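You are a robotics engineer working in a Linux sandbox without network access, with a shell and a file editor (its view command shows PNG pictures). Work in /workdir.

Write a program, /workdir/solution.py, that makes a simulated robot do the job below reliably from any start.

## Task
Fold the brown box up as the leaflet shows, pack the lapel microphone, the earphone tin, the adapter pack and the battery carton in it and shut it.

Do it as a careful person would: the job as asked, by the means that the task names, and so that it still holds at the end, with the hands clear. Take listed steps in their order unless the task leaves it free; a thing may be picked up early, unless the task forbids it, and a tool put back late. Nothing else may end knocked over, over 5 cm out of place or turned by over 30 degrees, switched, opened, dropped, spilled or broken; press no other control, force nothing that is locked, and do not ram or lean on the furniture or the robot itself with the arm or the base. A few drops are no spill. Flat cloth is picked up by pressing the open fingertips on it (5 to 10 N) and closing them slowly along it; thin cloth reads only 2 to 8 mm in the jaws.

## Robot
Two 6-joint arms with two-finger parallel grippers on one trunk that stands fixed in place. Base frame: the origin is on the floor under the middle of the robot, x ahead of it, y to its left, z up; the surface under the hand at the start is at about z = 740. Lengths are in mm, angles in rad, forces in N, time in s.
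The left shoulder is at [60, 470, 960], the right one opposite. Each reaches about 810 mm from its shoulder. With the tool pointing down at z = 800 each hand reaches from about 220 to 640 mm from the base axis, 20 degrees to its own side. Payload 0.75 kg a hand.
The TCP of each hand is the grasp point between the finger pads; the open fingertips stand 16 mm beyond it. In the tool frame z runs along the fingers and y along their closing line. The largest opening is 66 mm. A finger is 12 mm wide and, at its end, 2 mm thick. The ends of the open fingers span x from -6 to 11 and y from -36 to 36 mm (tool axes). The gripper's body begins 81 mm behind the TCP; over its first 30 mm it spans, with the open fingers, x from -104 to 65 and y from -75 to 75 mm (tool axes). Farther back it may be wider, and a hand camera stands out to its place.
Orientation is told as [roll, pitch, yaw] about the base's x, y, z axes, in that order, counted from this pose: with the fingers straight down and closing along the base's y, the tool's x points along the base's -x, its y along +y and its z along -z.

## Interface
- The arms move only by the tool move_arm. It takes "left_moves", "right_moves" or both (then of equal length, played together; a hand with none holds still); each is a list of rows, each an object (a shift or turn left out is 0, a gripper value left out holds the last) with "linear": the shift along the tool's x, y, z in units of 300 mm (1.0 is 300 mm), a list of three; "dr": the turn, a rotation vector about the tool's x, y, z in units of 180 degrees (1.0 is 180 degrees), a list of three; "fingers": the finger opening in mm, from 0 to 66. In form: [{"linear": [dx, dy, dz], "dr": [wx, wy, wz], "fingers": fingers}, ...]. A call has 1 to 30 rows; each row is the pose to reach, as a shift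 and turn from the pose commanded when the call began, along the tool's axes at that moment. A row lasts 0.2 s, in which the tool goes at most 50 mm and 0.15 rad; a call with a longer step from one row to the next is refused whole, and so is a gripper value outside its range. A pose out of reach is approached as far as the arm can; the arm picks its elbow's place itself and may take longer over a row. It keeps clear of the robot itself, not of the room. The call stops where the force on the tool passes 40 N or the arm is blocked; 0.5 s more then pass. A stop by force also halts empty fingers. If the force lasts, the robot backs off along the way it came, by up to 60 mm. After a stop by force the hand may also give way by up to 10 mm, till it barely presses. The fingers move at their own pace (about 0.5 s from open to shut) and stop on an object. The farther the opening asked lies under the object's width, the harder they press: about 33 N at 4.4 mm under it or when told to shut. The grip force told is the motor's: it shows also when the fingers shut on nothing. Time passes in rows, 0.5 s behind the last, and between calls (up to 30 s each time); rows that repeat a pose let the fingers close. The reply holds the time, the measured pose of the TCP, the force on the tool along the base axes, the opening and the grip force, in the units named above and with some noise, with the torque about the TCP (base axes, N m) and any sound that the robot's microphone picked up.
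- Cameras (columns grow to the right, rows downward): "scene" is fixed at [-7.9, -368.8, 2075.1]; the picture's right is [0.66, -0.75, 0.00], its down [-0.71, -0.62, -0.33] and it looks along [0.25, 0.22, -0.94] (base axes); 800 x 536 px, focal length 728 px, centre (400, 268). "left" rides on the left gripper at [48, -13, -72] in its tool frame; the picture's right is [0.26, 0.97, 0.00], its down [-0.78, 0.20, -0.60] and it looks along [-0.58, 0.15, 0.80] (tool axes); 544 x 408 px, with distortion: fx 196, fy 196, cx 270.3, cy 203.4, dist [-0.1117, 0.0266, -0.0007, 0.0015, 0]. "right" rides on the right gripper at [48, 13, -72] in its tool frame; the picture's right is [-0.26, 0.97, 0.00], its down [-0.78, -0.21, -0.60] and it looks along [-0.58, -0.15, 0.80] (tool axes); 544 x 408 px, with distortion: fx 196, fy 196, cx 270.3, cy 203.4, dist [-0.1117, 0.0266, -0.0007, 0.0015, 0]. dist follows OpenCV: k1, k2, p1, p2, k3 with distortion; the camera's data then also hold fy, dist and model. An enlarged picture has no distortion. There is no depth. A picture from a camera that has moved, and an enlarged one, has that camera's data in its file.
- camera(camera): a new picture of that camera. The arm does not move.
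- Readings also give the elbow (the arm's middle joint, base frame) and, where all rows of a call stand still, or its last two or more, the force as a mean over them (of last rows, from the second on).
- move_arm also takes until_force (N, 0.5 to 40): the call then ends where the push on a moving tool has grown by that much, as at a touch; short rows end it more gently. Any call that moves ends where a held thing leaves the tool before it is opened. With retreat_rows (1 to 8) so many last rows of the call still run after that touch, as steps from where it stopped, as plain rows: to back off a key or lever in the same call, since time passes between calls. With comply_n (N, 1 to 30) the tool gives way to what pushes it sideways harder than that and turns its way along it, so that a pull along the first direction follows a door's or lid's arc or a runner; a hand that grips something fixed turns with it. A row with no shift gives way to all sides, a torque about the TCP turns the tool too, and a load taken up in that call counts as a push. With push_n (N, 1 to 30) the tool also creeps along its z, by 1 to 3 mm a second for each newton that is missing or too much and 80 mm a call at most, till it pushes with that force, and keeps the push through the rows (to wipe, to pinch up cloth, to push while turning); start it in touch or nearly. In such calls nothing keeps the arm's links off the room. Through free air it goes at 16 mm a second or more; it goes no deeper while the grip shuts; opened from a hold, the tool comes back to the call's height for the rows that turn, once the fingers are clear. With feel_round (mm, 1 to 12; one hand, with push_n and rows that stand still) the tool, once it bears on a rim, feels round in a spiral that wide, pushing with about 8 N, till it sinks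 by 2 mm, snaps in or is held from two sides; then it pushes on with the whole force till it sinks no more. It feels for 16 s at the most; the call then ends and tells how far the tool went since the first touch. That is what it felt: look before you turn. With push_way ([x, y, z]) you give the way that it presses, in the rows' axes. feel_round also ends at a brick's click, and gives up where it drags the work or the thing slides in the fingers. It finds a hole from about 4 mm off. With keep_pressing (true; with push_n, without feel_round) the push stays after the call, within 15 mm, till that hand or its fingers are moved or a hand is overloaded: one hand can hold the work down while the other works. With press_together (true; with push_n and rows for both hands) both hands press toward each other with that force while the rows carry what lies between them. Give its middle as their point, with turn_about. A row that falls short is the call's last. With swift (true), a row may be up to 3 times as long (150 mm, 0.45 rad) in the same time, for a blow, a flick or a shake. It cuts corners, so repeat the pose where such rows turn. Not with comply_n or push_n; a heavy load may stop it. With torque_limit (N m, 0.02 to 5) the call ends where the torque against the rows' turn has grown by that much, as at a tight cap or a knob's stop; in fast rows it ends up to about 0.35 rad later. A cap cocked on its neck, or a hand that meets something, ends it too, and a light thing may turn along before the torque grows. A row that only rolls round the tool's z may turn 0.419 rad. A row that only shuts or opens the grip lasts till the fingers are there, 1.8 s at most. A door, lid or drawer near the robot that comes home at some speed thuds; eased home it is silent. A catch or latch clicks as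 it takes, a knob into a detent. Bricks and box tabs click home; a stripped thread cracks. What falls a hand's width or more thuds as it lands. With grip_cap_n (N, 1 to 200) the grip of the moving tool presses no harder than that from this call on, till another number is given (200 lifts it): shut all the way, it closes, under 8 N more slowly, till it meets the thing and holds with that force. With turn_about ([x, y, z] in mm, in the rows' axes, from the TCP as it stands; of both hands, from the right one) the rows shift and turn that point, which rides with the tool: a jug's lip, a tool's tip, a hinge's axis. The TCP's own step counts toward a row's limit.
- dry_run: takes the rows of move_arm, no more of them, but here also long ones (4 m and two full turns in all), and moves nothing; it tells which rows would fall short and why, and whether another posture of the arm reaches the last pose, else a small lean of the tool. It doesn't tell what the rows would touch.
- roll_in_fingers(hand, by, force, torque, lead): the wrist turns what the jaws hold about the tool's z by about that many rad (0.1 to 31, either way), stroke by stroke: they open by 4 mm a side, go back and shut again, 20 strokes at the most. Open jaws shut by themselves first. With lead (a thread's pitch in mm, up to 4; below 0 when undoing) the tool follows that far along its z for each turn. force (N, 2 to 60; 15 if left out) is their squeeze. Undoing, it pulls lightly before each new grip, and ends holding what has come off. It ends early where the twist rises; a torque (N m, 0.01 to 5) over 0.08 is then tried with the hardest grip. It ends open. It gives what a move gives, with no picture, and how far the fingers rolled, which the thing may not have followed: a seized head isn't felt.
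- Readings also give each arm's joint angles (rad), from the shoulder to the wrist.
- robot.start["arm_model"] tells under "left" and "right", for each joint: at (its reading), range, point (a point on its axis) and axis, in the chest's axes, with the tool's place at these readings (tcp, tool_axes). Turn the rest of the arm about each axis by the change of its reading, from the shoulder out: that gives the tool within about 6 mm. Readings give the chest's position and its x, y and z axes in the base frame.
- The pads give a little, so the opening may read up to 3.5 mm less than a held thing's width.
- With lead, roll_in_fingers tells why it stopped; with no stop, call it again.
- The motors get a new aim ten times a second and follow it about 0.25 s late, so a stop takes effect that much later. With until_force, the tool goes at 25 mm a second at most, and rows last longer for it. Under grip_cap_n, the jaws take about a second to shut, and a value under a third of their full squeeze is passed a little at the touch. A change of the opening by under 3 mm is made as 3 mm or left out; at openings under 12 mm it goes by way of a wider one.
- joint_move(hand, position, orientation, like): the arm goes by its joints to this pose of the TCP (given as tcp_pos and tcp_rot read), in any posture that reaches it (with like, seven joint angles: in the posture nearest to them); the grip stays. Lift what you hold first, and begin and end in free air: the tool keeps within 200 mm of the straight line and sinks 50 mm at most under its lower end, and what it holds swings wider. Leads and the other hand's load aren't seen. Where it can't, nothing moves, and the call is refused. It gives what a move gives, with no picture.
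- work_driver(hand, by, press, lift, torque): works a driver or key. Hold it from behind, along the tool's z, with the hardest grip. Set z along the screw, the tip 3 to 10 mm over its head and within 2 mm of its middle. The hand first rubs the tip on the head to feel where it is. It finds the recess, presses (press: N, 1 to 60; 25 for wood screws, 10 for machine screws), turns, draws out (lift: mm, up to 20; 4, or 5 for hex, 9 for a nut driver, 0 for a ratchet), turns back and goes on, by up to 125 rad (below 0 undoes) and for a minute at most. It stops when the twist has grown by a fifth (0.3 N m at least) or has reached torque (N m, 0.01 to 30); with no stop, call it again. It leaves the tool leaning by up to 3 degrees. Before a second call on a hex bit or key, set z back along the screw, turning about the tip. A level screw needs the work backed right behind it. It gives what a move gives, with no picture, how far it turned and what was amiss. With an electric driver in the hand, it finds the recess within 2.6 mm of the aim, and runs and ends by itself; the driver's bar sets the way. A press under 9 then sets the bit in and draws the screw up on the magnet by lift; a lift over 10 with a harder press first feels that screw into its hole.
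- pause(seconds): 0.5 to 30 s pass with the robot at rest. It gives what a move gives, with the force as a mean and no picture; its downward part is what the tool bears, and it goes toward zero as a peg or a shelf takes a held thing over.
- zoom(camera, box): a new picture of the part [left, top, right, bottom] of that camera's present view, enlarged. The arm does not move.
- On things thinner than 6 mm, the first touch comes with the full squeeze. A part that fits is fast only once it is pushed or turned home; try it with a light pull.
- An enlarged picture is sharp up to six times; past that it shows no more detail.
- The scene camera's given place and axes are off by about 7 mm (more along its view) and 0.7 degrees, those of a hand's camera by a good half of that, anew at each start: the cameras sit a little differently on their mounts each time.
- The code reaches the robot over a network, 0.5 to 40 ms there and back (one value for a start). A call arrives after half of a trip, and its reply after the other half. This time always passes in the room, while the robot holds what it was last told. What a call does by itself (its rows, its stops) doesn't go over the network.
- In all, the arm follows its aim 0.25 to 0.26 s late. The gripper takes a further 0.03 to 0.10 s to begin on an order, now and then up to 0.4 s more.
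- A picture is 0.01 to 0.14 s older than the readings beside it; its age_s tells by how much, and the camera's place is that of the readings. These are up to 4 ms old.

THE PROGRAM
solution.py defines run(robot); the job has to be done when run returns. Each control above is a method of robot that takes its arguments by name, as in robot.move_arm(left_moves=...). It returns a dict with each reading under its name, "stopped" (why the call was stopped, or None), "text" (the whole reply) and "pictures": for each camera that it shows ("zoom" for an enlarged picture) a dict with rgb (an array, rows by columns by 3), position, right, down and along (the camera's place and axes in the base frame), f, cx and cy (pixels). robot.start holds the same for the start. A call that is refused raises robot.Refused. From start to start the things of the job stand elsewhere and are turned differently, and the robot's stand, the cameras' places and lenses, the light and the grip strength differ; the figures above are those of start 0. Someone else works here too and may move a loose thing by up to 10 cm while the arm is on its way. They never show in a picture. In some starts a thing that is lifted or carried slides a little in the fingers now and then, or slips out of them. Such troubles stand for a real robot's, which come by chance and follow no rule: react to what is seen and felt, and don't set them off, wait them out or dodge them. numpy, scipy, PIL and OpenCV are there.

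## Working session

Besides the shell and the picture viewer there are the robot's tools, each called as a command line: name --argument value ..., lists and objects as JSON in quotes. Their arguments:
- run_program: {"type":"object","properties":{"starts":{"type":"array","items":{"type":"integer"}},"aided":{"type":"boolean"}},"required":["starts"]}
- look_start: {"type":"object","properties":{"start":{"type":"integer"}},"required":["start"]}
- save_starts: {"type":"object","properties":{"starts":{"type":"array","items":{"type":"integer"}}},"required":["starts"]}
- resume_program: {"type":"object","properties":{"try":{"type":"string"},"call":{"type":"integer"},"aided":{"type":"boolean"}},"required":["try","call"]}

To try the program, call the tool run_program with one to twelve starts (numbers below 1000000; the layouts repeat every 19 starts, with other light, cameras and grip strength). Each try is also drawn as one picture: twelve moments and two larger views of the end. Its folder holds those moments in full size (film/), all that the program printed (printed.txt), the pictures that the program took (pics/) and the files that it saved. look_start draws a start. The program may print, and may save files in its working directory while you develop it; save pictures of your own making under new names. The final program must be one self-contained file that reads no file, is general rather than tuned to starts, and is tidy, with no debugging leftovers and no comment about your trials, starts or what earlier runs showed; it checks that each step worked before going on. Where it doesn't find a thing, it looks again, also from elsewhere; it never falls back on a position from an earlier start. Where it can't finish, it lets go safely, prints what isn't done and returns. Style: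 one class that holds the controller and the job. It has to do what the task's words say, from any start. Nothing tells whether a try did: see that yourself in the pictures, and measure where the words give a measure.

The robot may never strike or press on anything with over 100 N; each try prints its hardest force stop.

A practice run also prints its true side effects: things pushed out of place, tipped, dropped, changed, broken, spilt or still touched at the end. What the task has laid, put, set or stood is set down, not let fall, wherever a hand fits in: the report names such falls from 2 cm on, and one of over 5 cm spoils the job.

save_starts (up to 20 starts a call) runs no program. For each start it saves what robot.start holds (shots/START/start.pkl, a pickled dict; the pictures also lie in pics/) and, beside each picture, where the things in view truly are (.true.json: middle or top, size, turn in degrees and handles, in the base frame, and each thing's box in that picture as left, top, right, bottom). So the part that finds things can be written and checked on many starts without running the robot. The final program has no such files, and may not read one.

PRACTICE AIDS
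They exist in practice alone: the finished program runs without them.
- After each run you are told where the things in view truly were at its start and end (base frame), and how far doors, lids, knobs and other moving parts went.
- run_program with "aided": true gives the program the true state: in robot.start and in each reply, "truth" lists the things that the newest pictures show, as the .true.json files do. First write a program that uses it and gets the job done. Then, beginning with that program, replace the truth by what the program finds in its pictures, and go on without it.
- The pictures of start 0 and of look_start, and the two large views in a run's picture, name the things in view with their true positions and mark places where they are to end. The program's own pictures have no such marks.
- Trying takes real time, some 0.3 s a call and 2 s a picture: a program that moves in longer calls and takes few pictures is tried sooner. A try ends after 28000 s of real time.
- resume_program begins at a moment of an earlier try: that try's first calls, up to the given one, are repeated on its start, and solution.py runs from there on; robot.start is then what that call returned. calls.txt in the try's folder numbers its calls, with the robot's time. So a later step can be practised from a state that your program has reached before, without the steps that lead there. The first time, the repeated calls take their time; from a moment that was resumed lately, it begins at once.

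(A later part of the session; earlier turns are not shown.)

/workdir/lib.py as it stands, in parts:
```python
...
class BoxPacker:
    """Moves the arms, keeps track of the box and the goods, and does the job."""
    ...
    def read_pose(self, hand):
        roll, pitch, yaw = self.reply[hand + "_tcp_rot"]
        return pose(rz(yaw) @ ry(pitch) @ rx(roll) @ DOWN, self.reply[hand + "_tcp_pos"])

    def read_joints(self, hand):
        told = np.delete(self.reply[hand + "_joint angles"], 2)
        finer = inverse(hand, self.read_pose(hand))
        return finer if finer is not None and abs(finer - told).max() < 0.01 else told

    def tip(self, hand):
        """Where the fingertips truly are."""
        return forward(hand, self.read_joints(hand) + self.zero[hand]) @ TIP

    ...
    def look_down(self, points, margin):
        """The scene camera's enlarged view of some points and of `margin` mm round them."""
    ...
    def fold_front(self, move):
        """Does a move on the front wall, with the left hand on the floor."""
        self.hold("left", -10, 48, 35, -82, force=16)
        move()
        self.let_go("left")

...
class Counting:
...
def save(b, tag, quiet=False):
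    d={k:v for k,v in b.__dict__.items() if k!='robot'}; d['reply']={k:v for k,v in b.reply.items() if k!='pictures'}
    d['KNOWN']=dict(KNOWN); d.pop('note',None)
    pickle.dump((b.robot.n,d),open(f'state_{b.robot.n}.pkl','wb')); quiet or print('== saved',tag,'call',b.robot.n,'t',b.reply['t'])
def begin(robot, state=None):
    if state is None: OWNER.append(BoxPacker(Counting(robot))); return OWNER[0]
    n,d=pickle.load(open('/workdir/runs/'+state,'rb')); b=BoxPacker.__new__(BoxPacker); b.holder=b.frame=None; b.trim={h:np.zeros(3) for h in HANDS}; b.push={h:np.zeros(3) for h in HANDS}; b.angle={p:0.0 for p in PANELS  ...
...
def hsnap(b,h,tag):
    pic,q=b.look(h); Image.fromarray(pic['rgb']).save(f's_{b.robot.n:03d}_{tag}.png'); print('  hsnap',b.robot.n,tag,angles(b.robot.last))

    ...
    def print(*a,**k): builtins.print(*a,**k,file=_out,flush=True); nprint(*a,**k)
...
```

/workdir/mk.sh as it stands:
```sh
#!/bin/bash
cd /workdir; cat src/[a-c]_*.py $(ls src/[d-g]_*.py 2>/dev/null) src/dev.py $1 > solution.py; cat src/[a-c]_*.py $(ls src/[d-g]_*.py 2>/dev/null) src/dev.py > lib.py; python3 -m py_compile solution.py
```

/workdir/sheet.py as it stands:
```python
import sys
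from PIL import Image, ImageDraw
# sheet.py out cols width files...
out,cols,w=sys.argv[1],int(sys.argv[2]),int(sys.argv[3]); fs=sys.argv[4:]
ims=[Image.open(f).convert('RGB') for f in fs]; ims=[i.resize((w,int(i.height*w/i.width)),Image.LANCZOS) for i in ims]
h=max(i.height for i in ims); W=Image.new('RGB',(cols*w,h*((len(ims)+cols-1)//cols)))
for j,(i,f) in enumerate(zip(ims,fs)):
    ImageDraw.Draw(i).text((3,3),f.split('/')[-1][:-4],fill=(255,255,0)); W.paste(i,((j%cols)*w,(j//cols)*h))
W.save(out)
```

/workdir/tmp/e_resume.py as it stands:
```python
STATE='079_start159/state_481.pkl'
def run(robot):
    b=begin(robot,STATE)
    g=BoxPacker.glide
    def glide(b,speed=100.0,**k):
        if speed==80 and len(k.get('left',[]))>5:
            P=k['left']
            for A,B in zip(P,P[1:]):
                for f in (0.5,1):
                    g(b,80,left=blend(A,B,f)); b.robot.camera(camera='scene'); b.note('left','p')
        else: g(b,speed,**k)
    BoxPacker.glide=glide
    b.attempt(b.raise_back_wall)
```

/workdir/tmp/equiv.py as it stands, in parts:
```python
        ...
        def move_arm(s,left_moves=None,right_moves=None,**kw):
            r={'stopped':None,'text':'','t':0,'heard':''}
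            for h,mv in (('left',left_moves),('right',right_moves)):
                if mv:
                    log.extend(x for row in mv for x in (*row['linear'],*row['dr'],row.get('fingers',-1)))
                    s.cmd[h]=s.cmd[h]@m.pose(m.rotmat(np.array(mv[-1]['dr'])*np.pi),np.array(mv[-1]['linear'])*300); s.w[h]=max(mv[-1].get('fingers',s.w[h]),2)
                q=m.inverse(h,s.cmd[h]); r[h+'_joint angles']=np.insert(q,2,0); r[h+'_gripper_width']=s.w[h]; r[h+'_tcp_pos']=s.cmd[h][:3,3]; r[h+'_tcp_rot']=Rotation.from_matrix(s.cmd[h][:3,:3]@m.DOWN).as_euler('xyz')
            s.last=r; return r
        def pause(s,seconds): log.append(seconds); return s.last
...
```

```bash
cd /workdir && cut -c1-260 runs/092_start1006/out.txt | grep -v easiest | tail -75
```

```text
SEE 206 fold_side_far [431.  96.] 5.8 {'near side': 93.0, 'near front ear': -37.5, 'near back ear': -36.9, 'far side': 90.3, 'far front ear': -25.3, 'far back ear': -22.8} |  
STEP turn_ear_in_near_front 206
SEE 232 turn_ear_in_near_front [432.  97.] 6.0 {'near side': 89.0, 'near front ear': 87.7, 'near back ear': -36.3, 'far side': 90.0, 'far front ear': -24.2, 'far back ear': -23.6} |  
STEP slide 232
SEE 250 slide [435.  92.] 2.5 {'near side': 89.6, 'near front ear': 87.3, 'near back ear': -36.3, 'far side': 89.6, 'far front ear': -23.8, 'far back ear': -23.6} |  
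STEP turn_ear_in_far_front 250
SEE 276 turn_ear_in_far_front [436.  91.] 2.5 {'near side': 88.6, 'near front ear': 87.5, 'near back ear': -36.1, 'far side': 87.6, 'far front ear': 86.3, 'far back ear': -22.8} |  
STEP turn_ear_in_near_back 276
SEE 302 turn_ear_in_near_back [438.  93.] 2.5 {'near side': 88.8, 'near front ear': 87.5, 'near back ear': 86.4, 'far side': 87.2, 'far front ear': 85.7, 'far back ear': -23.2} |  
STEP turn_ear_in_far_back 302
SEE 326 turn_ear_in_far_back [440.  96.] 2.7 {'near side': 88.8, 'near front ear': 87.1, 'near back ear': 86.3, 'far side': 86.2, 'far front ear': 85.7, 'far back ear': 86.7} |  
STEP prise_front_14 326
SEE 354 prise_front_14 [441.  96.] 2.8 {'near side': 88.8, 'near front ear': 87.5, 'near back ear': 86.1, 'far side': 86.2, 'far front ear': 85.5, 'far back ear': 86.7} |  TRUE {'inner wall': 6}
STEP prise_front_16 354
SEE 380 prise_front_16 [443. 101.] 3.5 {'inner wall': 18.9, 'near side': 88.8, 'near front ear': 87.5, 'near back ear': 85.7, 'far side': 86.0, 'far front ear': 85.9, 'far back ear': 86.3} |  
STEP fold_front_raise_front_wall 380
SEE 414 fold_front_raise_front_wall [442.  98.] 3.5 {'inner wall': 19.5, 'near side': 89.0, 'near front ear': 87.9, 'near back ear': 85.7, 'far side': 86.0, 'far front ear': 85.9, 'far back ear': 85.9} |  
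STEP prise_front_14 414
SEE 442 prise_front_14 [445. 102.] 4.2 {'inner wall': 17.0, 'near side': 88.6, 'near front ear': 88.3, 'near back ear': 84.7, 'far side': 86.6, 'far front ear': 85.9, 'far back ear': 85.5} |  TRUE {'inner wall': 23}
STEP fold_front_raise_front_wall 442
SEE 476 fold_front_raise_front_wall [443. 102.] 4.0 {'front wall': 1.2, 'wall top': 0.7, 'inner wall': 17.8, 'near side': 89.0, 'near front ear': 87.3, 'near back ear': 85.3, 'far side': 86.2, 'far front ear': 85.5, 'far back ear': 85.9} |  TRUE {'inner wall':
STEP prise_front_14 476
SEE 505 prise_front_14 [445. 105.] 4.0 {'front wall': 1.2, 'wall top': 0.7, 'inner wall': 18.0, 'near side': 91.0, 'near front ear': 86.9, 'near back ear': 85.9, 'far side': 86.2, 'far front ear': 85.1, 'far back ear': 86.3} |  TRUE {'inner wall': 25}
STEP prise_front_16 505
SEE 534 prise_front_16 [444. 104.] 3.8 {'front wall': 1.2, 'wall top': 0.7, 'inner wall': 33.4, 'near side': 91.4, 'near front ear': 87.1, 'near back ear': 85.7, 'far side': 86.0, 'far front ear': 85.1, 'far back ear': 86.3} |  
STEP fold_front_raise_front_wall 534
SEE 568 fold_front_raise_front_wall [439. 150.] -1.4 {'front wall': 10.0, 'wall top': 21.4, 'inner wall': 11.5, 'near side': 90.0, 'near front ear': 86.7, 'near back ear': 85.7, 'far side': 86.0, 'far front ear': 84.7, 'far back ear': 86.3} |  TRUE {'wall top'
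SEE 569 fold_front_raise_front_wall [439. 150.] -1.4 {'front wall': 10.7, 'inner wall': 33.4, 'near side': 89.0, 'near front ear': 87.1, 'near back ear': 84.2, 'far side': 85.6, 'far front ear': 84.5, 'far back ear': 84.9} | misfit 0.10 
SEE 570 fold_front_raise_front_wall [439. 150.] -1.4 {'front wall': 11.4, 'wall top': 0.7, 'inner wall': 33.4, 'near side': 90.0, 'near front ear': 86.7, 'near back ear': 85.3, 'far side': 86.0, 'far front ear': 84.9, 'far back ear': 85.9} |  
STEP slide 570
SEE 591 slide [434. 122.] 0.2 {'front wall': 9.6, 'wall top': 0.7, 'inner wall': 25.6, 'near side': 90.4, 'near front ear': 83.4, 'near back ear': 85.5, 'far side': 85.6, 'far front ear': 84.9, 'far back ear': 85.9} |  
STEP slide 591
SEE 607 slide [436. 119.] 0.5 {'front wall': 10.0, 'wall top': 0.7, 'inner wall': 25.6, 'near side': 90.4, 'near front ear': 82.8, 'near back ear': 85.1, 'far side': 86.0, 'far front ear': 84.9, 'far back ear': 85.7} |  
STEP slide 607
SEE 623 slide [442. 107.] 1.0 {'front wall': 9.6, 'wall top': 0.7, 'inner wall': 25.6, 'near side': 90.0, 'near front ear': 83.6, 'near back ear': 84.5, 'far side': 86.0, 'far front ear': 85.5, 'far back ear': 85.1} |  
STEP slide 623
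SEE 638 slide [437.  96.] 0.9 {'front wall': 9.8, 'wall top': 0.7, 'inner wall': 25.6, 'near side': 90.0, 'near front ear': 83.2, 'near back ear': 85.1, 'far side': 86.0, 'far front ear': 85.1, 'far back ear': 85.1} |  
STEP fold_front_raise_front_wall 638
SEE 675 fold_front_raise_front_wall [438. 178.] -5.1 {'front wall': 21.6, 'wall top': 25.4, 'inner wall': 9.0, 'near side': 86.2, 'near front ear': 85.7, 'near back ear': 84.5, 'far side': 86.0, 'far front ear': 85.1, 'far back ear': 84.5} |  TRUE {'wall top':
SEE 676 fold_front_raise_front_wall [438. 179.] -5.1 {'front wall': 18.5, 'wall top': 38.2, 'inner wall': -2.0, 'near side': 84.0, 'near front ear': 84.6, 'near back ear': 84.1, 'far side': 86.0, 'far front ear': 84.2, 'far back ear': 84.7} | misfit 0.10 TRUE 
SEE 677 fold_front_raise_front_wall [438. 179.] -5.1 {'front wall': 20.3, 'wall top': 25.0, 'inner wall': 10.1, 'near side': 86.8, 'near front ear': 84.7, 'near back ear': 85.1, 'far side': 86.0, 'far front ear': 84.5, 'far back ear': 85.7} |  TRUE {'wall top'
STEP slide 677
Backing off: the right hand can't reach [409. 176. 790.]
SEE 691 slide [438. 179.] -5.1 {'front wall': 20.3, 'wall top': 25.0, 'inner wall': 10.1, 'near side': 87.0, 'near front ear': 85.1, 'near back ear': 85.1, 'far side': 86.0, 'far front ear': 84.5, 'far back ear': 85.7} |  TRUE {'wall top': 1, 'inner wall': 34}
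STEP slide 691
Backing off: the right hand can't reach [409. 176. 790.]
SEE 705 slide [438. 179.] -5.1 {'front wall': 20.3, 'wall top': 25.0, 'inner wall': 10.1, 'near side': 87.0, 'near front ear': 85.1, 'near back ear': 85.1, 'far side': 86.0, 'far front ear': 84.5, 'far back ear': 85.7} |  TRUE {'wall top': 1, 'inner wall': 34}
STEP slide 705
Backing off: the right hand can't reach [409. 176. 790.]
SEE 719 slide [438. 179.] -5.1 {'front wall': 20.3, 'wall top': 25.0, 'inner wall': 10.1, 'near side': 87.0, 'near front ear': 85.1, 'near back ear': 85.1, 'far side': 86.0, 'far front ear': 84.5, 'far back ear': 85.7} |  TRUE {'wall top': 1, 'inner wall': 34}
STEP slide 719
Backing off: the right hand can't reach [409. 176. 790.]
SEE 733 slide [438. 179.] -5.1 {'front wall': 20.3, 'wall top': 25.0, 'inner wall': 10.1, 'near side': 87.0, 'near front ear': 85.1, 'near back ear': 85.1, 'far side': 86.0, 'far front ear': 84.5, 'far back ear': 85.7} |  TRUE {'wall top': 1, 'inner wall': 34}
STEP slide 733
Backing off: the right hand can't reach [409. 176. 790.]
SEE 747 slide [438. 179.] -5.1 {'front wall': 20.3, 'wall top': 25.0, 'inner wall': 10.1, 'near side': 87.0, 'near front ear': 85.1, 'near back ear': 85.1, 'far side': 86.0, 'far front ear': 84.5, 'far back ear': 85.7} |  TRUE {'wall top': 1, 'inner wall': 34}
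STEP slide 747
Backing off: the right hand can't reach [409. 176. 790.]
SEE 761 slide [438. 179.] -5.1 {'front wall': 20.3, 'wall top': 25.0, 'inner wall': 10.1, 'near side': 87.0, 'near front ear': 85.1, 'near back ear': 85.1, 'far side': 86.0, 'far front ear': 84.5, 'far back ear': 85.7} |  TRUE {'wall top': 1, 'inner wall': 34}
FAILED 761 wall", 40, partial(self.fold_front, self.raise_front_wall), prise)
    ~~~~~~~~~~~~^^^^^^^^^^^^^^^^^^^^^^^^^^^^^^^^^^^^^^^^^^^^^^^^^^^^^^^^^^^^^^^^^^^^^^^^^^
  File "solution.py", line 1888, in fold_up
    prise()
    ~~~~~^^
  File "solution.py", line 1878, in prise_up
    if self.angle[panel] > 20 or self.attempt(partial(prise, squeeze)):
                                 ~~~~~~~~~~~~^^^^^^^^^^^^^^^^^^^^^^^^^
  File "solution.py", line 1844, in attempt
    self.bring_to(self.place)
    ~~~~~~~~~~~~~^^^^^^^^^^^^
  File "solution.py", line 1873, in bring_to
    raise GiveUp("the box won't slide to where both hands reach it")
<run_path>.GiveUp: the box won't slide to where both hands reach it

Stopped: the box won't slide to where both hands reach it. Not done: folding the sides, the ears and the front wall; raising the back wall; folding the lid's wings and flap; packing the goods; shutting the lid.
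```

```bash
cd /workdir && awk '/STEP prise_front_14 326/,/SEE 570/' runs/092_start1006/notes.txt | cut -c1-190 | grep -v '^SEE\|easiest'; awk '/STEP fold_front_raise_front_wall 638/,/SEE 675/' runs/092_start1006/notes.txt | cut -c1-190 | grep -v '^SEE'; head -12 runs/092_start1006/out.txt | cut -c1-250
```

```text
STEP prise_front_14 326
  [343] r shut [-6.1, -5.6, 21.6] [-4, 0, 2] [53, 0, -1] e [-1  0  0] w58 g13 {} box [0 0] 0.0
  [344] r rolled [-11.9, -14.5, 27.8] [2, 3, 4] [46, 1, 26] e [ 6 -2 -2] w50 g14 {'near front ear': 88.0, 'wall top': 11.9, 'inner wall': 17.5} box [0 0] 0.1
  [345] r clinched [2, 3, 4] [46, 2, 26] e [ 7 -2 -2] w49 g23 {'near front ear': 87.0, 'wall top': 8.5, 'inner wall': 21.5} box [0 0] 0.1
  [347] r open [0, 6, 5] [38, 5, 24] e [ 2  1 -2] w43 g0 {'wall top': -0.3, 'inner wall': 5.8} box [0 0] 0.2
STEP prise_front_16 354
  [369] r shut [-4.4, -4.6, 23.5] [-4, -1, 2] [52, -1, -1] e [-1 -1  0] w56 g14 {} box [ 1 -1] -0.2
  [370] r rolled [-14.4, -20.3, 30.7] [0, 3, 3] [45, 1, 25] e [ 5 -2 -2] w50 g15 {'near front ear': 89.5, 'wall top': 10.7, 'inner wall': 28.7} box [1 0] 0.0
  [371] r clinched [0, 3, 3] [45, 1, 25] e [ 5 -2 -2] w50 g23 {'wall top': 7.7, 'inner wall': 32.4} box [1 0] 0.0
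  [373] r open [-1, 10, 20] [50, 7, 45] e [ 3  9 16] w56 g0 {'near front ear': 86.4, 'wall top': -0.1, 'inner wall': 17.6} box [3 4] 0.7
STEP fold_front_raise_front_wall 380
  [390] r table [63, 8, 65] [114, 9, 22] e [ 1  9 18] w66 g0 {} box [0 0] 0.1
  [394] r beside [63, -2, 66] [113, -1, 23] e [ 0 -1 -1] w66 g0 {} box [0 0] 0.1
  [395] r f0 [0. 0. 1.] [55, 0, 68] [105, 1, 25] e [0 1 0] w66 g0 {} box [0 0] 0.1
  [396] r f1 [-0. -0.  1.] [49, -1, 68] [99, 0, 24] e [0 0 0] w66 g0 {} box [0 0] 0.1
  [397] r f2 [ 1.  1. -0.] [46, -3, 73] [96, -3, 30] e [-1 -2  1] w66 g0 {} box [0 0] 0.1
  [398] r f3 [ 2.  2. -2.] [41, -1, 77] [91, 0, 34] e [1 0 0] w66 g0 {} box [0 0] 0.1
  [399] r f0 [ 3.  3. -2.] [37, 2, 64] [87, 3, 21] e [0 2 2] w66 g0 {} box [-1 -2] -0.0
  [400] r f1 [ 3.  3. -3.] [25, -1, 81] [75, 0, 38] e [ 1 -1 -2] w66 g0 {} box [-1 -2] 0.1
  [401] r f2 [ 3.  3. -3.] [2, 0, 100] [52, 1, 57] e [ 0 -1 -1] w66 g0 {} box [-1 -2] 0.0
  [402] r f3 [ 3.  4. -3.] [-26, 0, 114] [24, 1, 71] e [ 0 -1  0] w66 g0 {} box [-1 -2] 0.0
  [403] r f4 [ 4.  5. -3.] [-56, 4, 118] [-6, 4, 74] e [1 2 2] w66 g0 {} box [-2 -2] 0.0
  [404] r f0 [ 4.  5. -4.] [-67, 0, 112] [-17, 1, 69] e [ 0 -2  0] w66 g0 {} box [-2 -3] -0.1
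  [405] r f0 [ 5.  6. -5.] [-73, 8, 108] [-23, 8, 65] e [1 3 1] w66 g0 {} box [-5 -5] -0.1
  [406] r f0 [ 4.  6. -5.] [-77, 6, 100] [-27, 6, 57] e [-1  0  1] w66 g0 {} box [-5 -6] -0.2
  [407] r f0 [ 3.  5. -5.] [-76, 5, 92] [-26, 6, 50] e [-2  0 -1] w66 g0 {} box [-5 -5] -0.2
  [408] r held [-76, 5, 90] [-26, 5, 48] e [-1 -1 -3] w66 g0 {} box [-6 -6] -0.1
  [409] r back [-4, 1, 118] [47, 2, 76] e [ 1 -3  0] w66 g0 {} box [-5 -5] -0.1
STEP prise_front_14 414
  [431] r shut [-3.8, -4.3, 31.1] [2, 2, 2] [49, 0, -1] e [2 3 0] w47 g14 {} box [ 1 -2] 0.5
  [432] r rolled [-5.4, -13.5, 25.0] [6, 6, 4] [44, 4, 22] e [ 6  5 -3] w41 g7 {'wall top': 2.1, 'inner wall': 45.6} box [3 1] 0.8
  [433] r clinched [6, 6, 4] [44, 4, 22] e [ 6  5 -3] w41 g7 {} box [3 1] 0.8
  [435] r open [6, 6, 5] [49, 2, 25] e [ 6  5 -2] w48 g0 {'wall top': -0.1, 'inner wall': 23.1} box [4 4] 0.8
STEP fold_front_raise_front_wall 442
  [452] r table [62, 9, 63] [112, 10, 21] e [-1  9 17] w66 g0 {} box [0 0] -0.0
  [456] r beside [63, -3, 64] [113, -1, 21] e [ 0 -3 -2] w66 g0 {} box [0 0] -0.0
  [457] r f0 [1. 0. 0.] [56, 1, 65] [106, 2, 22] e [0 1 0] w66 g0 {} box [0 0] -0.1
  [458] r f1 [-0. -0.  1.] [51, 2, 66] [101, 3, 22] e [1 2 0] w66 g0 {} box [0 1] -0.2
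  [459] r f2 [-1. -1.  2.] [46, -2, 71] [96, -1, 28] e [-3 -2  1] w66 g0 {} box [0 2] -0.2
  [460] r f3 [-0. -1.  1.] [44, 0, 75] [94, 1, 32] e [ 2  0 -1] w66 g0 {} box [0 2] -0.2
  [461] r f0 [ 0. -0.  1.] [41, 1, 63] [90, 2, 20] e [0 2 1] w66 g0 {} box [0 2] -0.1
  [462] r f1 [-1. -1.  1.] [30, -2, 81] [80, -1, 38] e [ 1 -2 -1] w66 g0 {} box [0 2] -0.1
  [463] r f2 [1. 1. 0.] [6, -3, 99] [56, -2, 56] e [ 1 -2 -2] w66 g0 {} box [0 2] -0.1
  [464] r f3 [2. 3. 0.] [-23, 2, 116] [26, 3, 73] e [0 2 3] w66 g0 {} box [0 1] -0.3
  [465] r f4 [ 2.  2. -1.] [-54, -1, 116] [-4, 0, 73] e [ 0 -1  0] w66 g0 {} box [0 1] -0.3
  [466] r f0 [ 2.  2. -1.] [-61, -1, 113] [-11, 0, 70] e [ 1 -1  1] w66 g0 {} box [0 1] -0.3
  [467] r f0 [ 3.  5. -2.] [-70, 5, 108] [-20, 6, 65] e [0 1 1] w66 g0 {} box [-4 -2] -0.3
  [468] r f0 [ 3.  5. -3.] [-72, 4, 100] [-22, 5, 57] e [0 1 1] w66 g0 {} box [-4 -2] -0.1
  [469] r f0 [ 3.  6. -3.] [-72, 3, 91] [-22, 4, 48] e [-1  0 -2] w66 g0 {} box [-4 -2] -0.1
  [470] r held [-72, 3, 90] [-22, 4, 47] e [-1  0 -3] w66 g0 {} box [-4 -2] -0.1
  [471] r back [1, 0, 117] [51, 1, 75] e [ 1 -2 -1] w66 g0 {} box [-2  0] -0.2
STEP prise_front_14 476
  [493] r shut [-4.2, -5.0, 20.2] [-4, 5, 1] [47, 3, -2] e [-2  4 -1] w51 g13 {'front wall': -0.1} box [ 0 -2] -0.0
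  [495] r rolled [0.2, -2.6, 23.2] [7, 7, 5] [44, 4, 21] e [ 7  3 -4] w40 g11 {'near side': 92.0, 'wall top': 2.3, 'inner wall': 47.2} box [2 0] 0.0
  [496] r clinched [7, 7, 5] [44, 4, 21] e [ 7  3 -4] w40 g5 {} box [2 0] 0.0
  [498] r open [5, 8, 7] [47, 5, 27] e [7 5 0] w46 g0 {'wall top': 0.9, 'inner wall': 24.6} box [2 3] 0.2
STEP prise_front_16 505
  [522] r shut [-4.2, -2.5, 21.8] [-3, 3, 1] [38, 2, -2] e [-6  2 -1] w41 g4 {'wall top': 5.4, 'inner wall': 36.7} box [ 0 -3] 0.0
  [524] r rolled [-4.1, -6.8, 27.2] [-1, 6, 5] [34, 4, 21] e [ 2  0 -5] w38 g5 {'near front ear': 97.6, 'wall top': 9.3, 'inner wall': 60.3} box [ 0 -3] 0.1
  [525] r clinched [-1, 6, 5] [34, 4, 21] e [ 2  0 -5] w38 g4 {} box [ 0 -3] -0.0
  [527] r open [-2, 8, 7] [38, 5, 26] e [ 2  2 -1] w44 g0 {'front wall': 3.1, 'wall top': 7.3, 'inner wall': 51.2} box [ 1 -2] -0.0
STEP fold_front_raise_front_wall 534
  [544] r table [61, 7, 64] [111, 9, 21] e [-1  8 17] w66 g0 {'near front ear': 86.4, 'front wall': 0.0, 'wall top': 0.8, 'inner wall': 33.5} box [0 0] 0.1
  [548] r beside [63, -2, 64] [113, -1, 21] e [ 1 -1 -2] w66 g0 {} box [0 0] 0.1
  [549] r f0 [0. 0. 1.] [58, 3, 66] [108, 3, 23] e [2 3 0] w66 g0 {} box [0 0] 0.1
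  [550] r f1 [-1.  0.  1.] [48, -2, 65] [98, -1, 22] e [-1 -1 -1] w66 g0 {} box [0 0] 0.1
  [551] r f2 [-1.  0.  1.] [47, 0, 71] [97, 1, 28] e [0 1 0] w66 g0 {'front wall': 1.0} box [0 0] 0.1
  [552] r f3 [-1.  0.  1.] [41, 1, 75] [92, 2, 32] e [ 2  2 -1] w66 g0 {'front wall': 2.8, 'wall top': 2.0, 'inner wall': 36.6} box [0 0] 0.1
  [553] r f0 [-1.  1.  2.] [37, -2, 63] [87, 0, 20] e [-2 -1  0] w66 g0 {'front wall': 1.1, 'inner wall': 33.8} box [0 0] 0.1
  [554] r f1 [-1. -0.  2.] [28, -3, 78] [78, -2, 35] e [ 2 -2 -4] w66 g0 {'front wall': 8.0, 'wall top': 3.3, 'inner wall': 38.7} box [0 0] 0.1
  [555] r f2 [-1.  1.  3.] [8, -2, 98] [58, -2, 55] e [ 4  1 -3] w66 g0 {'front wall': 17.8, 'wall top': 9.2, 'inner wall': 55.2} box [2 1] 0.6 tilt 1
  [556] r f3 [-1.  2.  4.] [-10, 3, 119] [40, 5, 75] e [0 2 5] w66 g0 {'near back ear': 86.8, 'near side': 90.7, 'front wall': 35.9, 'wall top': 8.1, 'inner wall': 53.8, 'far front ear': 84.
  [557] r f4 [0. 4. 1.] [-12, 5, 120] [37, 11, 76] e [-3 -6  3] w66 g0 {'front wall': 11.9, 'wall top': 0.2, 'far back ear': 86.9, 'inner wall': 33.3} box [-3 43] -5.4
  [558] r f0 [ 3.  5. -1.] [-17, 9, 114] [32, 15, 70] e [ 0 -1  1] w66 g0 {} box [-4 43] -5.3
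  [559] r f0 [ 4.  7. -2.] [-23, 11, 108] [26, 16, 65] e [0 1 1] w66 g0 {} box [-4 43] -5.5
  [560] r f0 [ 3.  7. -3.] [-26, 12, 99] [24, 17, 55] e [-1  2 -1] w66 g0 {} box [-4 43] -5.3
  [561] r f0 [ 1.  4. -1.] [-25, 12, 94] [25, 18, 51] e [-1  2  1] w66 g0 {} box [-4 43] -5.3
  [562] r held [-24, 12, 91] [26, 17, 48] e [ 0  1 -2] w66 g0 {} box [-4 43] -5.3
  [563] r back [50, 14, 116] [100, 20, 73] e [ 2  0 -3] w66 g0 {} box [-2 44] -5.2
STEP fold_front_raise_front_wall 638
  easiest left (35, np.int64(-82)) 13.8
  easiest right (-1, -40, 0) 18.5
  [648] r table [63, 12, 65] [113, 13, 23] e [ 1 12 19] w66 g0 {} box [0 0] 0.1
  [652] r beside [63, 0, 67] [113, 1, 24] e [ 0  0 -1] w66 g0 {} box [0 0] 0.1
  [653] r f0 [-0. -0.  1.] [55, 0, 67] [105, 1, 24] e [0 0 0] w66 g0 {} box [0 0] 0.1
  [654] r f1 [-1. -1.  1.] [49, 0, 68] [99, 0, 25] e [0 1 1] w66 g0 {} box [0 0] 0.1
  [655] r f2 [-1. -1.  1.] [48, -1, 73] [98, 0, 30] e [1 0 1] w66 g0 {} box [0 0] 0.1
  [656] r f3 [ 0.  1. -1.] [40, 0, 78] [90, 0, 35] e [0 0 0] w66 g0 {'front wall': 10.9, 'inner wall': 28.5} box [0 0] 0.1
  [657] r f0 [ 1.  2. -2.] [38, 0, 64] [87, 0, 21] e [-1  0  1] w66 g0 {} box [0 0] 0.1
  [658] r f1 [ 1.  2. -2.] [28, 0, 79] [78, 0, 36] e [ 2  0 -3] w66 g0 {'front wall': 14.3, 'wall top': 0.3, 'inner wall': 31.4} box [0 0] 0.1
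  [659] r f2 [ 0.  2. -0.] [7, 1, 100] [57, 1, 57] e [ 3  1 -1] w66 g0 {'near side': 88.9, 'near front ear': 82.9, 'front wall': 28.2, 'wall top': 5.0, 'inner wall': 43.8} box [0 0] 0.1
  [660] r f3 [ 1.  4. -1.] [-19, 3, 118] [31, 3, 75] e [3 3 4] w66 g0 {'near side': 87.6, 'near front ear': 84.4, 'front wall': 44.5, 'wall top': 8.3, 'inner wall': 52.8} box [0 3] -0.2
  [661] r f4 [ 3.  9. -5.] [0, 5, 115] [49, 9, 72] e [-4 -4 -1] w66 g0 {'front wall': 37.1, 'wall top': 4.1, 'inner wall': 42.0} box [-2 57] -4.4
  [662] r f0 [ 2.  5. -3.] [5, 4, 113] [55, 8, 70] e [ 1 -1  1] w66 g0 {'front wall': 34.7, 'inner wall': 40.0} box [ 1 65] -3.9
  [663] r f0 [ 3.  7. -4.] [1, 7, 107] [51, 11, 64] e [2 3 0] w66 g0 {'inner wall': 43.2} box [ 1 65] -4.1
  [664] r f0 [ 3.  8. -5.] [-2, 9, 100] [48, 12, 57] e [1 4 0] w66 g0 {'front wall': 36.4, 'inner wall': 44.4} box [ 1 65] -3.9
  [665] r insist [ 2.  7. -4.] [-3, 8, 100] [46, 12, 57] e [-1  3  1] w66 g0 {'front wall': 37.7} box [ 1 66] -3.9
  [666] r f0 [-0.  4. -3.] [12, 3, 93] [61, 10, 50] e [-3 -6 -1] w66 g0 {'front wall': 28.1, 'wall top': 2.3, 'inner wall': 36.0} box [ 1 80] -6.2
  [667] r insist [ 0.  3. -2.] [14, 4, 91] [64, 10, 48] e [-2 -5 -2] w66 g0 {'front wall': 26.2} box [ 2 82] -6.0
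  [668] r insist [ 1.  1. -1.] [17, 6, 90] [67, 12, 47] e [ 1 -2 -3] w66 g0 {'front wall': 24.0, 'inner wall': 34.5} box [ 2 82] -5.9
  [669] r held [18, 7, 88] [68, 13, 46] e [ 2 -2 -5] w66 g0 {'front wall': 23.0} box [ 2 82] -5.9
  [670] r back [88, 13, 121] [138, 19, 78] e [ 2 -2  2] w66 g0 {} box [ 2 82] -5.9
hidden left [0. 0.]
hidden right [0. 0. 0. 0.]
blank [444.  48. 740.] -4.0 0.9363662
scene fit True
left 0.4; left 0.4; left 0.8; left 0.8; left 0.5; left 0.4; right 0.4; right 0.7; right 0.7; right None; right 0.6; right 1.2; scene fit True
scene [0.02 0.  ]

cal rms 0.72 fingers [ 0.4 -0.5  0.   0.4  0.5  0.2  0.1  0.3  0.2  0.5 -0.7 -0.6 -0.1  0.3  0.5 -0.1 -0.  -0.1 -0.5  1. ] box [447.89  61.32 740.  ] -3.36
{'left': array([ 0.6, -0. ,  0.4, -3.4,  1.2, -0.4]), 'right': array([-1. , -0.3, -0.1,  4.7, -0.3,  1.9])} [-0.7 -1.9 -6.  -1.1 -0.4  0.3] [ 0.   0.2  4.2 -0.3 -0.5 -1.1] 0.45
SEE 34 flat [448.  61.] -3.4 {} |  
STEP slide 34
  easiest left 12 26.4
```

```bash
cd /workdir && cat rs.sh && cat > e26.py <<'E'
def run(robot):
    b=begin(robot,'STATE')
    ft=BoxPacker.feel_table
    def feel(b,hand):
        print('BEFORE',b.reply['text'][-900:])
        r=ft(b,hand); print('AFTER',r,b.reply['text'][-1200:])
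        print('wanted',np.degrees(b.wanted[hand]),'read',np.degrees(b.read_joints(hand)))
        print('cmd',b.command[hand][:3,3],'read',b.read_pose(hand)[:3,3])
        pic=b.look_down(np.array([b.tip(hand)[:3,3],b.tip('left')[:3,3],[300,-400,900]]),120); Image.fromarray(pic['rgb']).save('s_scene.png')
        hsnap(b,'left','l'); hsnap(b,'right','r')
        raise SystemExit
    BoxPacker.feel_table=feel
    try: b.fold_front(b.raise_front_wall)
    except SystemExit: pass
E
grep -n "^38[0-9]\|^39[0-4]" runs/092_start1006/calls.txt | cut -c1-200
```

```text
#!/bin/bash
# rs.sh eN.py RUN CALL : build for a resume
cd /workdir; d=$(basename $(ls -d runs/$2* | head -1)); (echo "STATE='$d/state_$3.pkl'"; cat $1) > tmp/e_resume.py; ./mk.sh tmp/e_resume.py; echo $d
380:380 706.7 s zoom
381:381 711.9 s move_arm
382:382 711.9 s zoom
383:383 713.7 s move_arm
384:384 714.9 s move_arm
385:385 716.0 s move_arm
386:386 716.0 s zoom
387:387 719.5 s move_arm
388:388 720.7 s move_arm
389:389 721.6 s move_arm
390:390 722.7 s move_arm
391:391 725.5 s move_arm
392:392 726.2 s move_arm
393:393 726.9 s move_arm
394:394 727.6 s move_arm
```

```bash
cd /workdir && sed -i "s/'STATE'/STATE/" e26.py && ./rs.sh e26.py 092 380
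```

```text
092_start1006
```

resume_program --try "092_start1006" --call 380 --aided true

```text
start 1006: the program ran to its end; ended at 722 s after 13 calls; force stops 1, the hardest at 40 N; side effects: kit box is still touched; picture: runs/093_start1006/film.png
truly, at the start (base frame, mm): brown box middle [449.0, 56.0, 741.0], turned -4.0 degrees; lapel microphone middle [535.0, -300.0, 754.0], turned -100.0 degrees; brown box inside top [449.0, 58.0, 743.0], turned -4.0 degrees; earphone tin middle [456.0, -282.0, 754.0], turned -103.0 degrees; adapter pack middle [383.0, -265.0, 754.0], turned -106.0 degrees; battery carton middle [318.0, -250.0, 753.0], turned -99.0 degrees; brown box left side middle [328.0, 64.0, 741.0], turned to 0.0 degrees (shut 90.0, open 0.0); goods tray middle [430.0, -276.0, 745.0], turned -103.0 degrees; brown box left front ear middle [321.0, -53.0, 741.0], turned to -0.0 degrees (shut 90.0, open 0.0); brown box left back ear middle [336.0, 179.0, 741.0], turned to 0.0 degrees (shut 90.0, open 0.0); brown box front wall middle [442.0, -60.0, 741.0], turned to -0.0 degrees (shut 90.0, open 0.0); brown box back wall middle [457.0, 172.0, 741.0], turned to -0.0 degrees (shut 90.0, open 0.0); brown box wall top middle [440.0, -88.0, 741.0], turned to -0.0 degrees (shut 90.0, open 0.0); brown box inner wall middle [438.0, -115.0, 741.0], turned to 0.0 degrees (shut 90.0, open 0.0); brown box right side middle [570.0, 49.0, 741.0], turned to 0.0 degrees (shut 90.0, open 0.0); brown box right front ear middle [563.0, -69.0, 741.0], turned to -0.0 degrees (shut 90.0, open 0.0)
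truly, at the end (base frame, mm): brown box middle [445.0, 95.0, 741.0], turned 3.0 degrees; lapel microphone middle [535.0, -300.0, 754.0], turned -100.0 degrees; brown box inside top [445.0, 97.0, 743.0], turned 3.0 degrees; earphone tin middle [456.0, -282.0, 754.0], turned -103.0 degrees; adapter pack middle [383.0, -265.0, 754.0], turned -106.0 degrees; battery carton middle [318.0, -250.0, 753.0], turned -99.0 degrees; brown box inner wall middle [454.0, -75.0, 749.0], turned to 17.6 degrees (shut 90.0, open 0.0); brown box back wall middle [438.0, 211.0, 741.0], turned to 0.0 degrees (shut 90.0, open 0.0); brown box left back ear middle [371.0, 181.0, 766.0], turned to 87.4 degrees (shut 90.0, open 0.0); brown box wall top middle [453.0, -49.0, 742.0], turned to -0.1 degrees (shut 90.0, open 0.0); brown box right back ear middle [511.0, 188.0, 768.0], turned to 87.7 degrees (shut 90.0, open 0.0); brown box front wall middle [451.0, -21.0, 742.0], turned to 0.0 degrees (shut 90.0, open 0.0); brown box left side middle [348.0, 90.0, 766.0], turned to 89.8 degrees (shut 90.0, open 0.0); brown box left front ear middle [382.0, 2.0, 766.0], turned to 86.4 degrees (shut 90.0, open 0.0); brown box right side middle [543.0, 101.0, 766.0], turned to 86.1 degrees (shut 90.0, open 0.0); brown box right front ear middle [519.0, 9.0, 768.0], turned to 85.3 degrees (shut 90.0, open 0.0)
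truly, parts that move: brown box left side turns from 90 (shut) to 0 (open) degrees: 0 at the start, 0 to 157.4 on the way, 89.8 at the end; brown box left front ear turns from 90 (shut) to 0 (open) degrees: -0 at the start, -66.9 to 146.5 on the way, 86.4 at the end; brown box left back ear turns from 90 (shut) to 0 (open) degrees: 0 at the start, -66.8 to 147.5 on the way, 87.4 at the end; brown box front wall turns from 90 (shut) to 0 (open) degrees: -0 at the start, -0.3 to 0.1 on the way, 0 at the end; brown box back wall turns from 90 (shut) to 0 (open) degrees: -0 at the start, -0 to 0.2 on the way, 0 at the end; brown box wall top turns from 90 (shut) to 0 (open) degrees: -0 at the start, -1.3 to 11.9 on the way, -0.1 at the end; brown box inner wall turns from 90 (shut) to 0 (open) degrees: 0 at the start, -0.2 to 38.1 on the way, 17.6 at the end; brown box right side turns from 90 (shut) to 0 (open) degrees: 0 at the start, 0 to 152 on the way, 86.1 at the end
```

```bash
cd /workdir && cat runs/093_start1006/out.txt | cut -c1-300; ls runs/093_start1006; grep -n "STOP" runs/092_start1006/out.txt | cut -c1-400; python3 sheet.py tmp/a.png 2 700 runs/093_start1006/s_*.png
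```

```text
  easiest left (35, np.int64(-82)) 12.4
  easiest right (-1, -40, 0) 16.2
BEFORE t: 720.6
left_tcp_pos: [442.2, 148.7, 764.9]
left_tcp_rot: [-0.002, -0.639, -1.306]
left_wrist_force: [0.5, -0.1, 4.2]
left_moment: [-0.03, 0.08, -0.16]
left_gripper_width: 0.0
left_grip_force: 19.1
left_joint angles: [0.531, 0.641, 0.0, 1.855, 1.236, 0.459, -1.869]
left_elbow: [256.2, 354.9, 1165.0]
right_tcp_pos: [417.3, -88.4, 799.8]
right_tcp_rot: [0.66, -0.091, 0.143]
right_wrist_force: [-6.3, -3.3, 3.8]
right_moment: [-0.06, 0.17, 0.22]
right_gripper_width: 65.9
right_grip_force: 0.0
right_joint angles: [0.621, 0.642, 0.0, 1.693, 1.0, 0.654, -0.33]
right_elbow: [245.1, -337.8, 1165.1]
left joints allow a turn about the tool's z of: [1.222, -4.887]
right joints allow a turn about the tool's z of: [3.316, -2.618]
chest position: [-0.1, 0.1, 959.8]
chest axes: [[1.0, 0.0, 0.0], [0.0, 1.0, 0.0], [0.0, 0.0, 1.0]]
stops so far: 1, the hardest at 40 N
AFTER 18.737941540883526 t: 721.8
left_tcp_pos: [442.2, 148.8, 764.9]
left_tcp_rot: [-0.002, -0.639, -1.306]
left_wrist_force: [0.2, 0.0, 4.3]
left_moment: [-0.04, 0.06, -0.12]
left_gripper_width: 0.0
left_grip_force: 19.2
left_joint angles: [0.531, 0.641, 0.0, 1.855, 1.236, 0.459, -1.869]
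left_elbow: [256.2, 354.9, 1165.0]
right_tcp_pos: [413.6, -92.5, 788.4]
right_tcp_rot: [0.646, -0.085, 0.148]
right_wrist_force: [1.2, 0.4, 3.2]
right_moment: [0.02, 0.19, 0.14]
right_gripper_width: 65.9
right_grip_force: 0.2
right_joint angles: [0.621, 0.656, 0.0, 1.709, 1.007, 0.641, -0.351]
right_elbow: [246.9, -336.0, 1161.0]
left joints allow a turn about the tool's z of: [1.222, -4.887]
right joints allow a turn about the tool's z of: [3.316, -2.618]
chest position: [-0.1, 0.1, 959.8]
chest axes: [[1.0, 0.0, 0.0001], [0.0, 1.0, 0.0], [-0.0001, 0.0, 1.0]]
stops so far: 1, the hardest at 40 N
wanted [ 35.56  40.25  97.25  58.39  38.4  -20.88] read [ 35.64  37.52  98.02  57.78  36.62 -20.07]
cmd [400.42 -97.73 754.07] read [413.6 -92.5 788.4]
  hsnap 392 l {'inner wall': 17.6, 'near back ear': 87.4, 'far back ear': 87.7, 'near side': 89.8, 'near front ear': 86.4, 'far side': 86.1, 'far front ear': 85.3}
  hsnap 393 r {'inner wall': 17.6, 'near back ear': 87.4, 'far back ear': 87.7, 'near side': 89.8, 'near front ear': 86.4, 'far side': 86.1, 'far front ear': 85.3}
calls.txt
film
film.png
notes.txt
out.txt
pics
printed.txt
s_392_l.png
s_393_r.png
s_scene.png
solution.py
```

View /workdir/tmp/a.png

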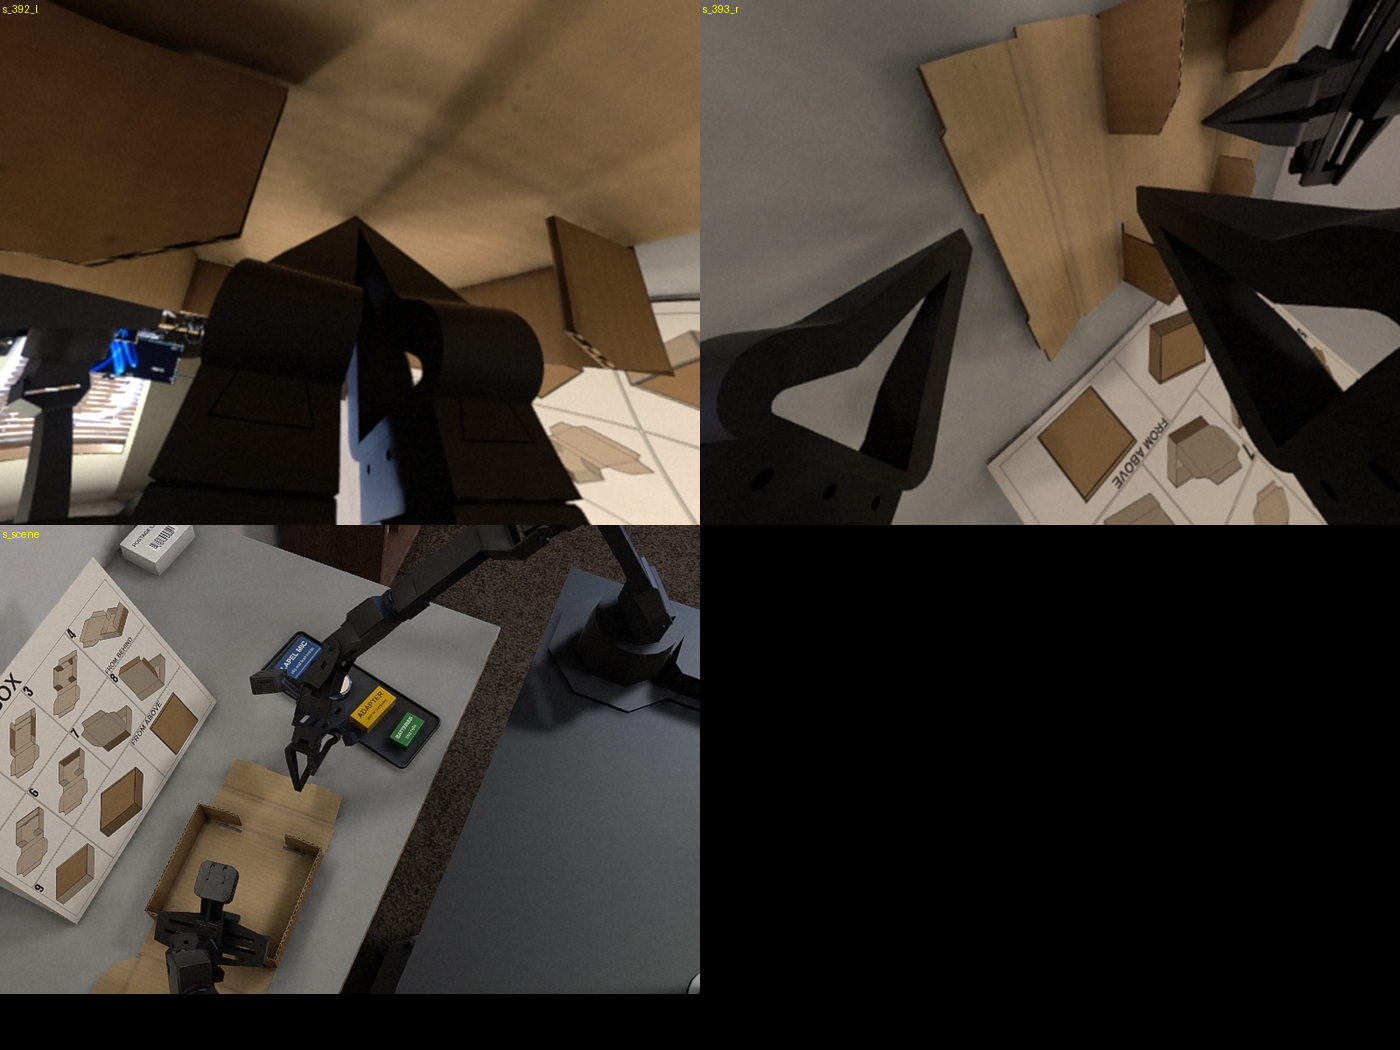

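```bash
cd /workdir && sed -n 369,374p runs/092_start1006/calls.txt && cat > solution.py <<'E'
def run(robot):
    print('START', robot.start['stopped'], robot.start['text'][:700])
    r = robot.pause(seconds=7)
    print('PAUSE', list(r), r['stopped'], '\n', r['text'])
    r = robot.move_arm(right_moves=[{"linear":[0,0,0],"dr":[0,0,0]}]*2, left_moves=[{"linear":[0,0,0],"dr":[0,0,0]}]*2)
    print('MOVE', r['stopped'], '\n', r['text'][:900])
    r = robot.zoom(camera='scene', box=[100,100,400,300])
    print('ZOOM', list(r), r['stopped'], r['text'][:500])
E
```

```text
369 678.9 s move_arm
370 682.7 s move_arm
371 683.8 s move_arm
372 691.8 s pause
373 692.8 s move_arm
374 694.3 s move_arm
```

resume_program --try "092_start1006" --call 371

```text
start 1006: the program ran to its end; ended at 692 s after 3 calls; force stops 0; side effects: kit box is still touched; kit box front is still touched; kit box roll is still touched; kit box inner is still touched; kit box left front ear is still touched; picture: runs/094_start1006/film.png
truly, at the start (base frame, mm): brown box middle [449.0, 56.0, 741.0], turned -4.0 degrees; lapel microphone middle [535.0, -300.0, 754.0], turned -100.0 degrees; brown box inside top [449.0, 58.0, 743.0], turned -4.0 degrees; earphone tin middle [456.0, -282.0, 754.0], turned -103.0 degrees; adapter pack middle [383.0, -265.0, 754.0], turned -106.0 degrees; battery carton middle [318.0, -250.0, 753.0], turned -99.0 degrees; brown box left side middle [328.0, 64.0, 741.0], turned to 0.0 degrees (shut 90.0, open 0.0); goods tray middle [430.0, -276.0, 745.0], turned -103.0 degrees; brown box left front ear middle [321.0, -53.0, 741.0], turned to -0.0 degrees (shut 90.0, open 0.0); brown box left back ear middle [336.0, 179.0,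 741.0], turned to 0.0 degrees (shut 90.0, open 0.0); brown box front wall middle [442.0, -60.0, 741.0], turned to -0.0 degrees (shut 90.0, open 0.0); brown box back wall middle [457.0, 172.0, 741.0], turned to -0.0 degrees (shut 90.0, open 0.0); brown box wall top middle [440.0, -88.0, 741.0], turned to -0.0 degrees (shut 90.0, open 0.0); brown box inner wall middle [438.0, -115.0, 741.0], turned to 0.0 degrees (shut 90.0, open 0.0); brown box right side middle [570.0, 49.0, 741.0], turned to 0.0 degrees (shut 90.0, open 0.0); brown box right front ear middle [563.0, -69.0, 741.0], turned to -0.0 degrees (shut 90.0, open 0.0)
truly, at the end (base frame, mm): brown box middle [443.0, 91.0, 741.0], turned 3.0 degrees; lapel microphone middle [535.0, -300.0, 754.0], turned -100.0 degrees; brown box inside top [443.0, 93.0, 743.0], turned 3.0 degrees; earphone tin middle [456.0, -282.0, 754.0], turned -103.0 degrees; adapter pack middle [383.0, -265.0, 754.0], turned -106.0 degrees; battery carton middle [318.0, -250.0, 753.0], turned -99.0 degrees; brown box inner wall middle [451.0, -75.0, 757.0], turned to 38.3 degrees (shut 90.0, open 0.0); brown box wall top middle [450.0, -53.0, 741.0], turned to 2.5 degrees (shut 90.0, open 0.0); brown box front wall middle [448.0, -25.0, 741.0], turned to -0.2 degrees (shut 90.0, open 0.0); brown box back wall middle [438.0, 207.0, 741.0], turned to 0.1 degrees (shut 90.0, open 0.0); brown box left back ear middle [370.0, 177.0, 766.0], turned to 87.5 degrees (shut 90.0, open 0.0); brown box right back ear middle [510.0, 183.0, 768.0], turned to 87.9 degrees (shut 90.0, open 0.0); brown box left front ear middle [380.0, 0.0, 766.0], turned to 89.8 degrees (shut 90.0, open 0.0); brown box right front ear middle [516.0, 4.0, 768.0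], turned to 85.4 degrees (shut 90.0, open 0.0); brown box left side middle [347.0, 86.0, 766.0], turned to 89.8 degrees (shut 90.0, open 0.0); brown box right side middle [541.0, 95.0, 766.0], turned to 86.1 degrees (shut 90.0, open 0.0)
truly, parts that move: brown box left side turns from 90 (shut) to 0 (open) degrees: 0 at the start, 0 to 157.4 on the way, 89.8 at the end; brown box left front ear turns from 90 (shut) to 0 (open) degrees: -0 at the start, -66.9 to 146.5 on the way, 89.8 at the end; brown box left back ear turns from 90 (shut) to 0 (open) degrees: 0 at the start, -66.8 to 147.5 on the way, 87.5 at the end; brown box front wall turns from 90 (shut) to 0 (open) degrees: -0 at the start, -0.3 to 0.1 on the way, -0.2 at the end; brown box back wall turns from 90 (shut) to 0 (open) degrees: -0 at the start, -0 to 0.2 on the way, 0.1 at the end; brown box wall top turns from 90 (shut) to 0 (open) degrees: -0 at the start, -1.3 to 11.9 on the way, 2.5 at the end; brown box inner wall turns from 90 (shut) to 0 (open) degrees: 0 at the start, -0.2 to 38.3 on the way, 38.3 at the end; brown box right side turns from 90 (shut) to 0 (open) degrees: 0 at the start, 0 to 152 on the way, 86.1 at the end
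n force: [-12.13, -16.53, 27.47]
right_moment: [0.68, 0.27, 0.12]
right_gripper_width: 49.7
right_grip_force: 23.7
right_joint angles: [1.054, 1.075, 0.0, 0.937, -0.775, 1.311, 1.115]
right_elbow: [204.1, -216.1, 1051.1]
left joints allo
PAUSE ['stopped', 'text', 't', 'left_tcp_pos', 'left_tcp_rot', 'left_wrist_force', 'left_mean force', 'left_moment', 'left_gripper_width', 'left_grip_force', 'left_joint angles', 'left_elbow', 'right_tcp_pos', 'right_tcp_rot', 'right_wrist_force', 'right_mean force', 'right_moment', 'right_gripper_width', 'right_grip_force', 'right_joint angles', 'right_elbow', 'chest position', 'chest axes', 'pictures'] None 
 t: 691.3
left_tcp_pos: [440.3, 144.4, 764.3]
left_tcp_rot: [-0.005, -0.637, -1.312]
left_wrist_force: [-3.2, 3.1, 16.1]
left_mean force: [-3.64, 2.92, 16.16]
left_moment: [0.06, -0.02, 0.02]
left_gripper_width: 0.0
left_grip_force: 19.4
left_joint angles: [0.539, 0.646, 0.0, 1.848, 1.227, 0.461, -1.859]
left_elbow: [255.9, 352.9, 1164.1]
right_tcp_pos: [450.1, -57.3, 775.8]
right_tcp_rot: [-0.602, -0.48, 0.372]
right_wrist_force: [-8.1, -9.4, 24.7]
right_mean force: [-9.05, -11.52, 25.65]
right_moment: [0.04, 0.13, -0.23]
right_gripper_width: 49.7
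right_grip_force: 23.3
right_joint angles: [1.056, 1.077, 0.0, 0.935, -0.778, 1.312, 1.115]
right_elbow: [204.0, -216.1, 1050.1]
chest position: [-0.5, -0.0, 960.0]
chest axes: [[1.0, 0.0, 0.0008], [0.0, 1.0, 0.0001], [-0.0008, -0.0001, 1.0]]
MOVE None 
 t: 692.2
left_tcp_pos: [440.3, 144.4, 764.3]
left_tcp_rot: [-0.005, -0.637, -1.312]
left_wrist_force: [-3.6, 4.0, 16.4]
left_mean force: [-3.4, 3.23, 15.93]
left_moment: [0.06, -0.01, 0.03]
left_gripper_width: 0.0
left_grip_force: 20.0
left_joint angles: [0.539, 0.646, 0.0, 1.848, 1.227, 0.461, -1.859]
left_elbow: [255.9, 352.9, 1164.1]
right_tcp_pos: [450.2, -57.3, 775.8]
right_tcp_rot: [-0.602, -0.48, 0.372]
right_wrist_force: [-7.7, -9.4, 24.7]
right_mean force: [-8.07, -9.79, 25.51]
right_moment: [0.1, 0.11, -0.15]
right_gripper_width: 49.7
right_grip_force: 23.1
right_joint angles: [1.054, 1.077, 0.0, 0.934, -0.778, 1.312, 1.114]
right_elbow: [204.0, -216.1, 1050.1]
left joints allow a turn about the tool's z of: [1.222, -4.887]
right joints allow a turn about the tool's z of: [1.92, -4.014]
chest position: [-0.5, -0.0, 960.0]
chest axes: [[1.0, 0.0, 0.0008], [0.0, 1.0, 0.0001], [-0
ZOOM ['stopped', 'text', '2.67 times; it has an f, cx and cy of its own', 'pictures'] None 2.67 times; it has an f, cx and cy of its own
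```

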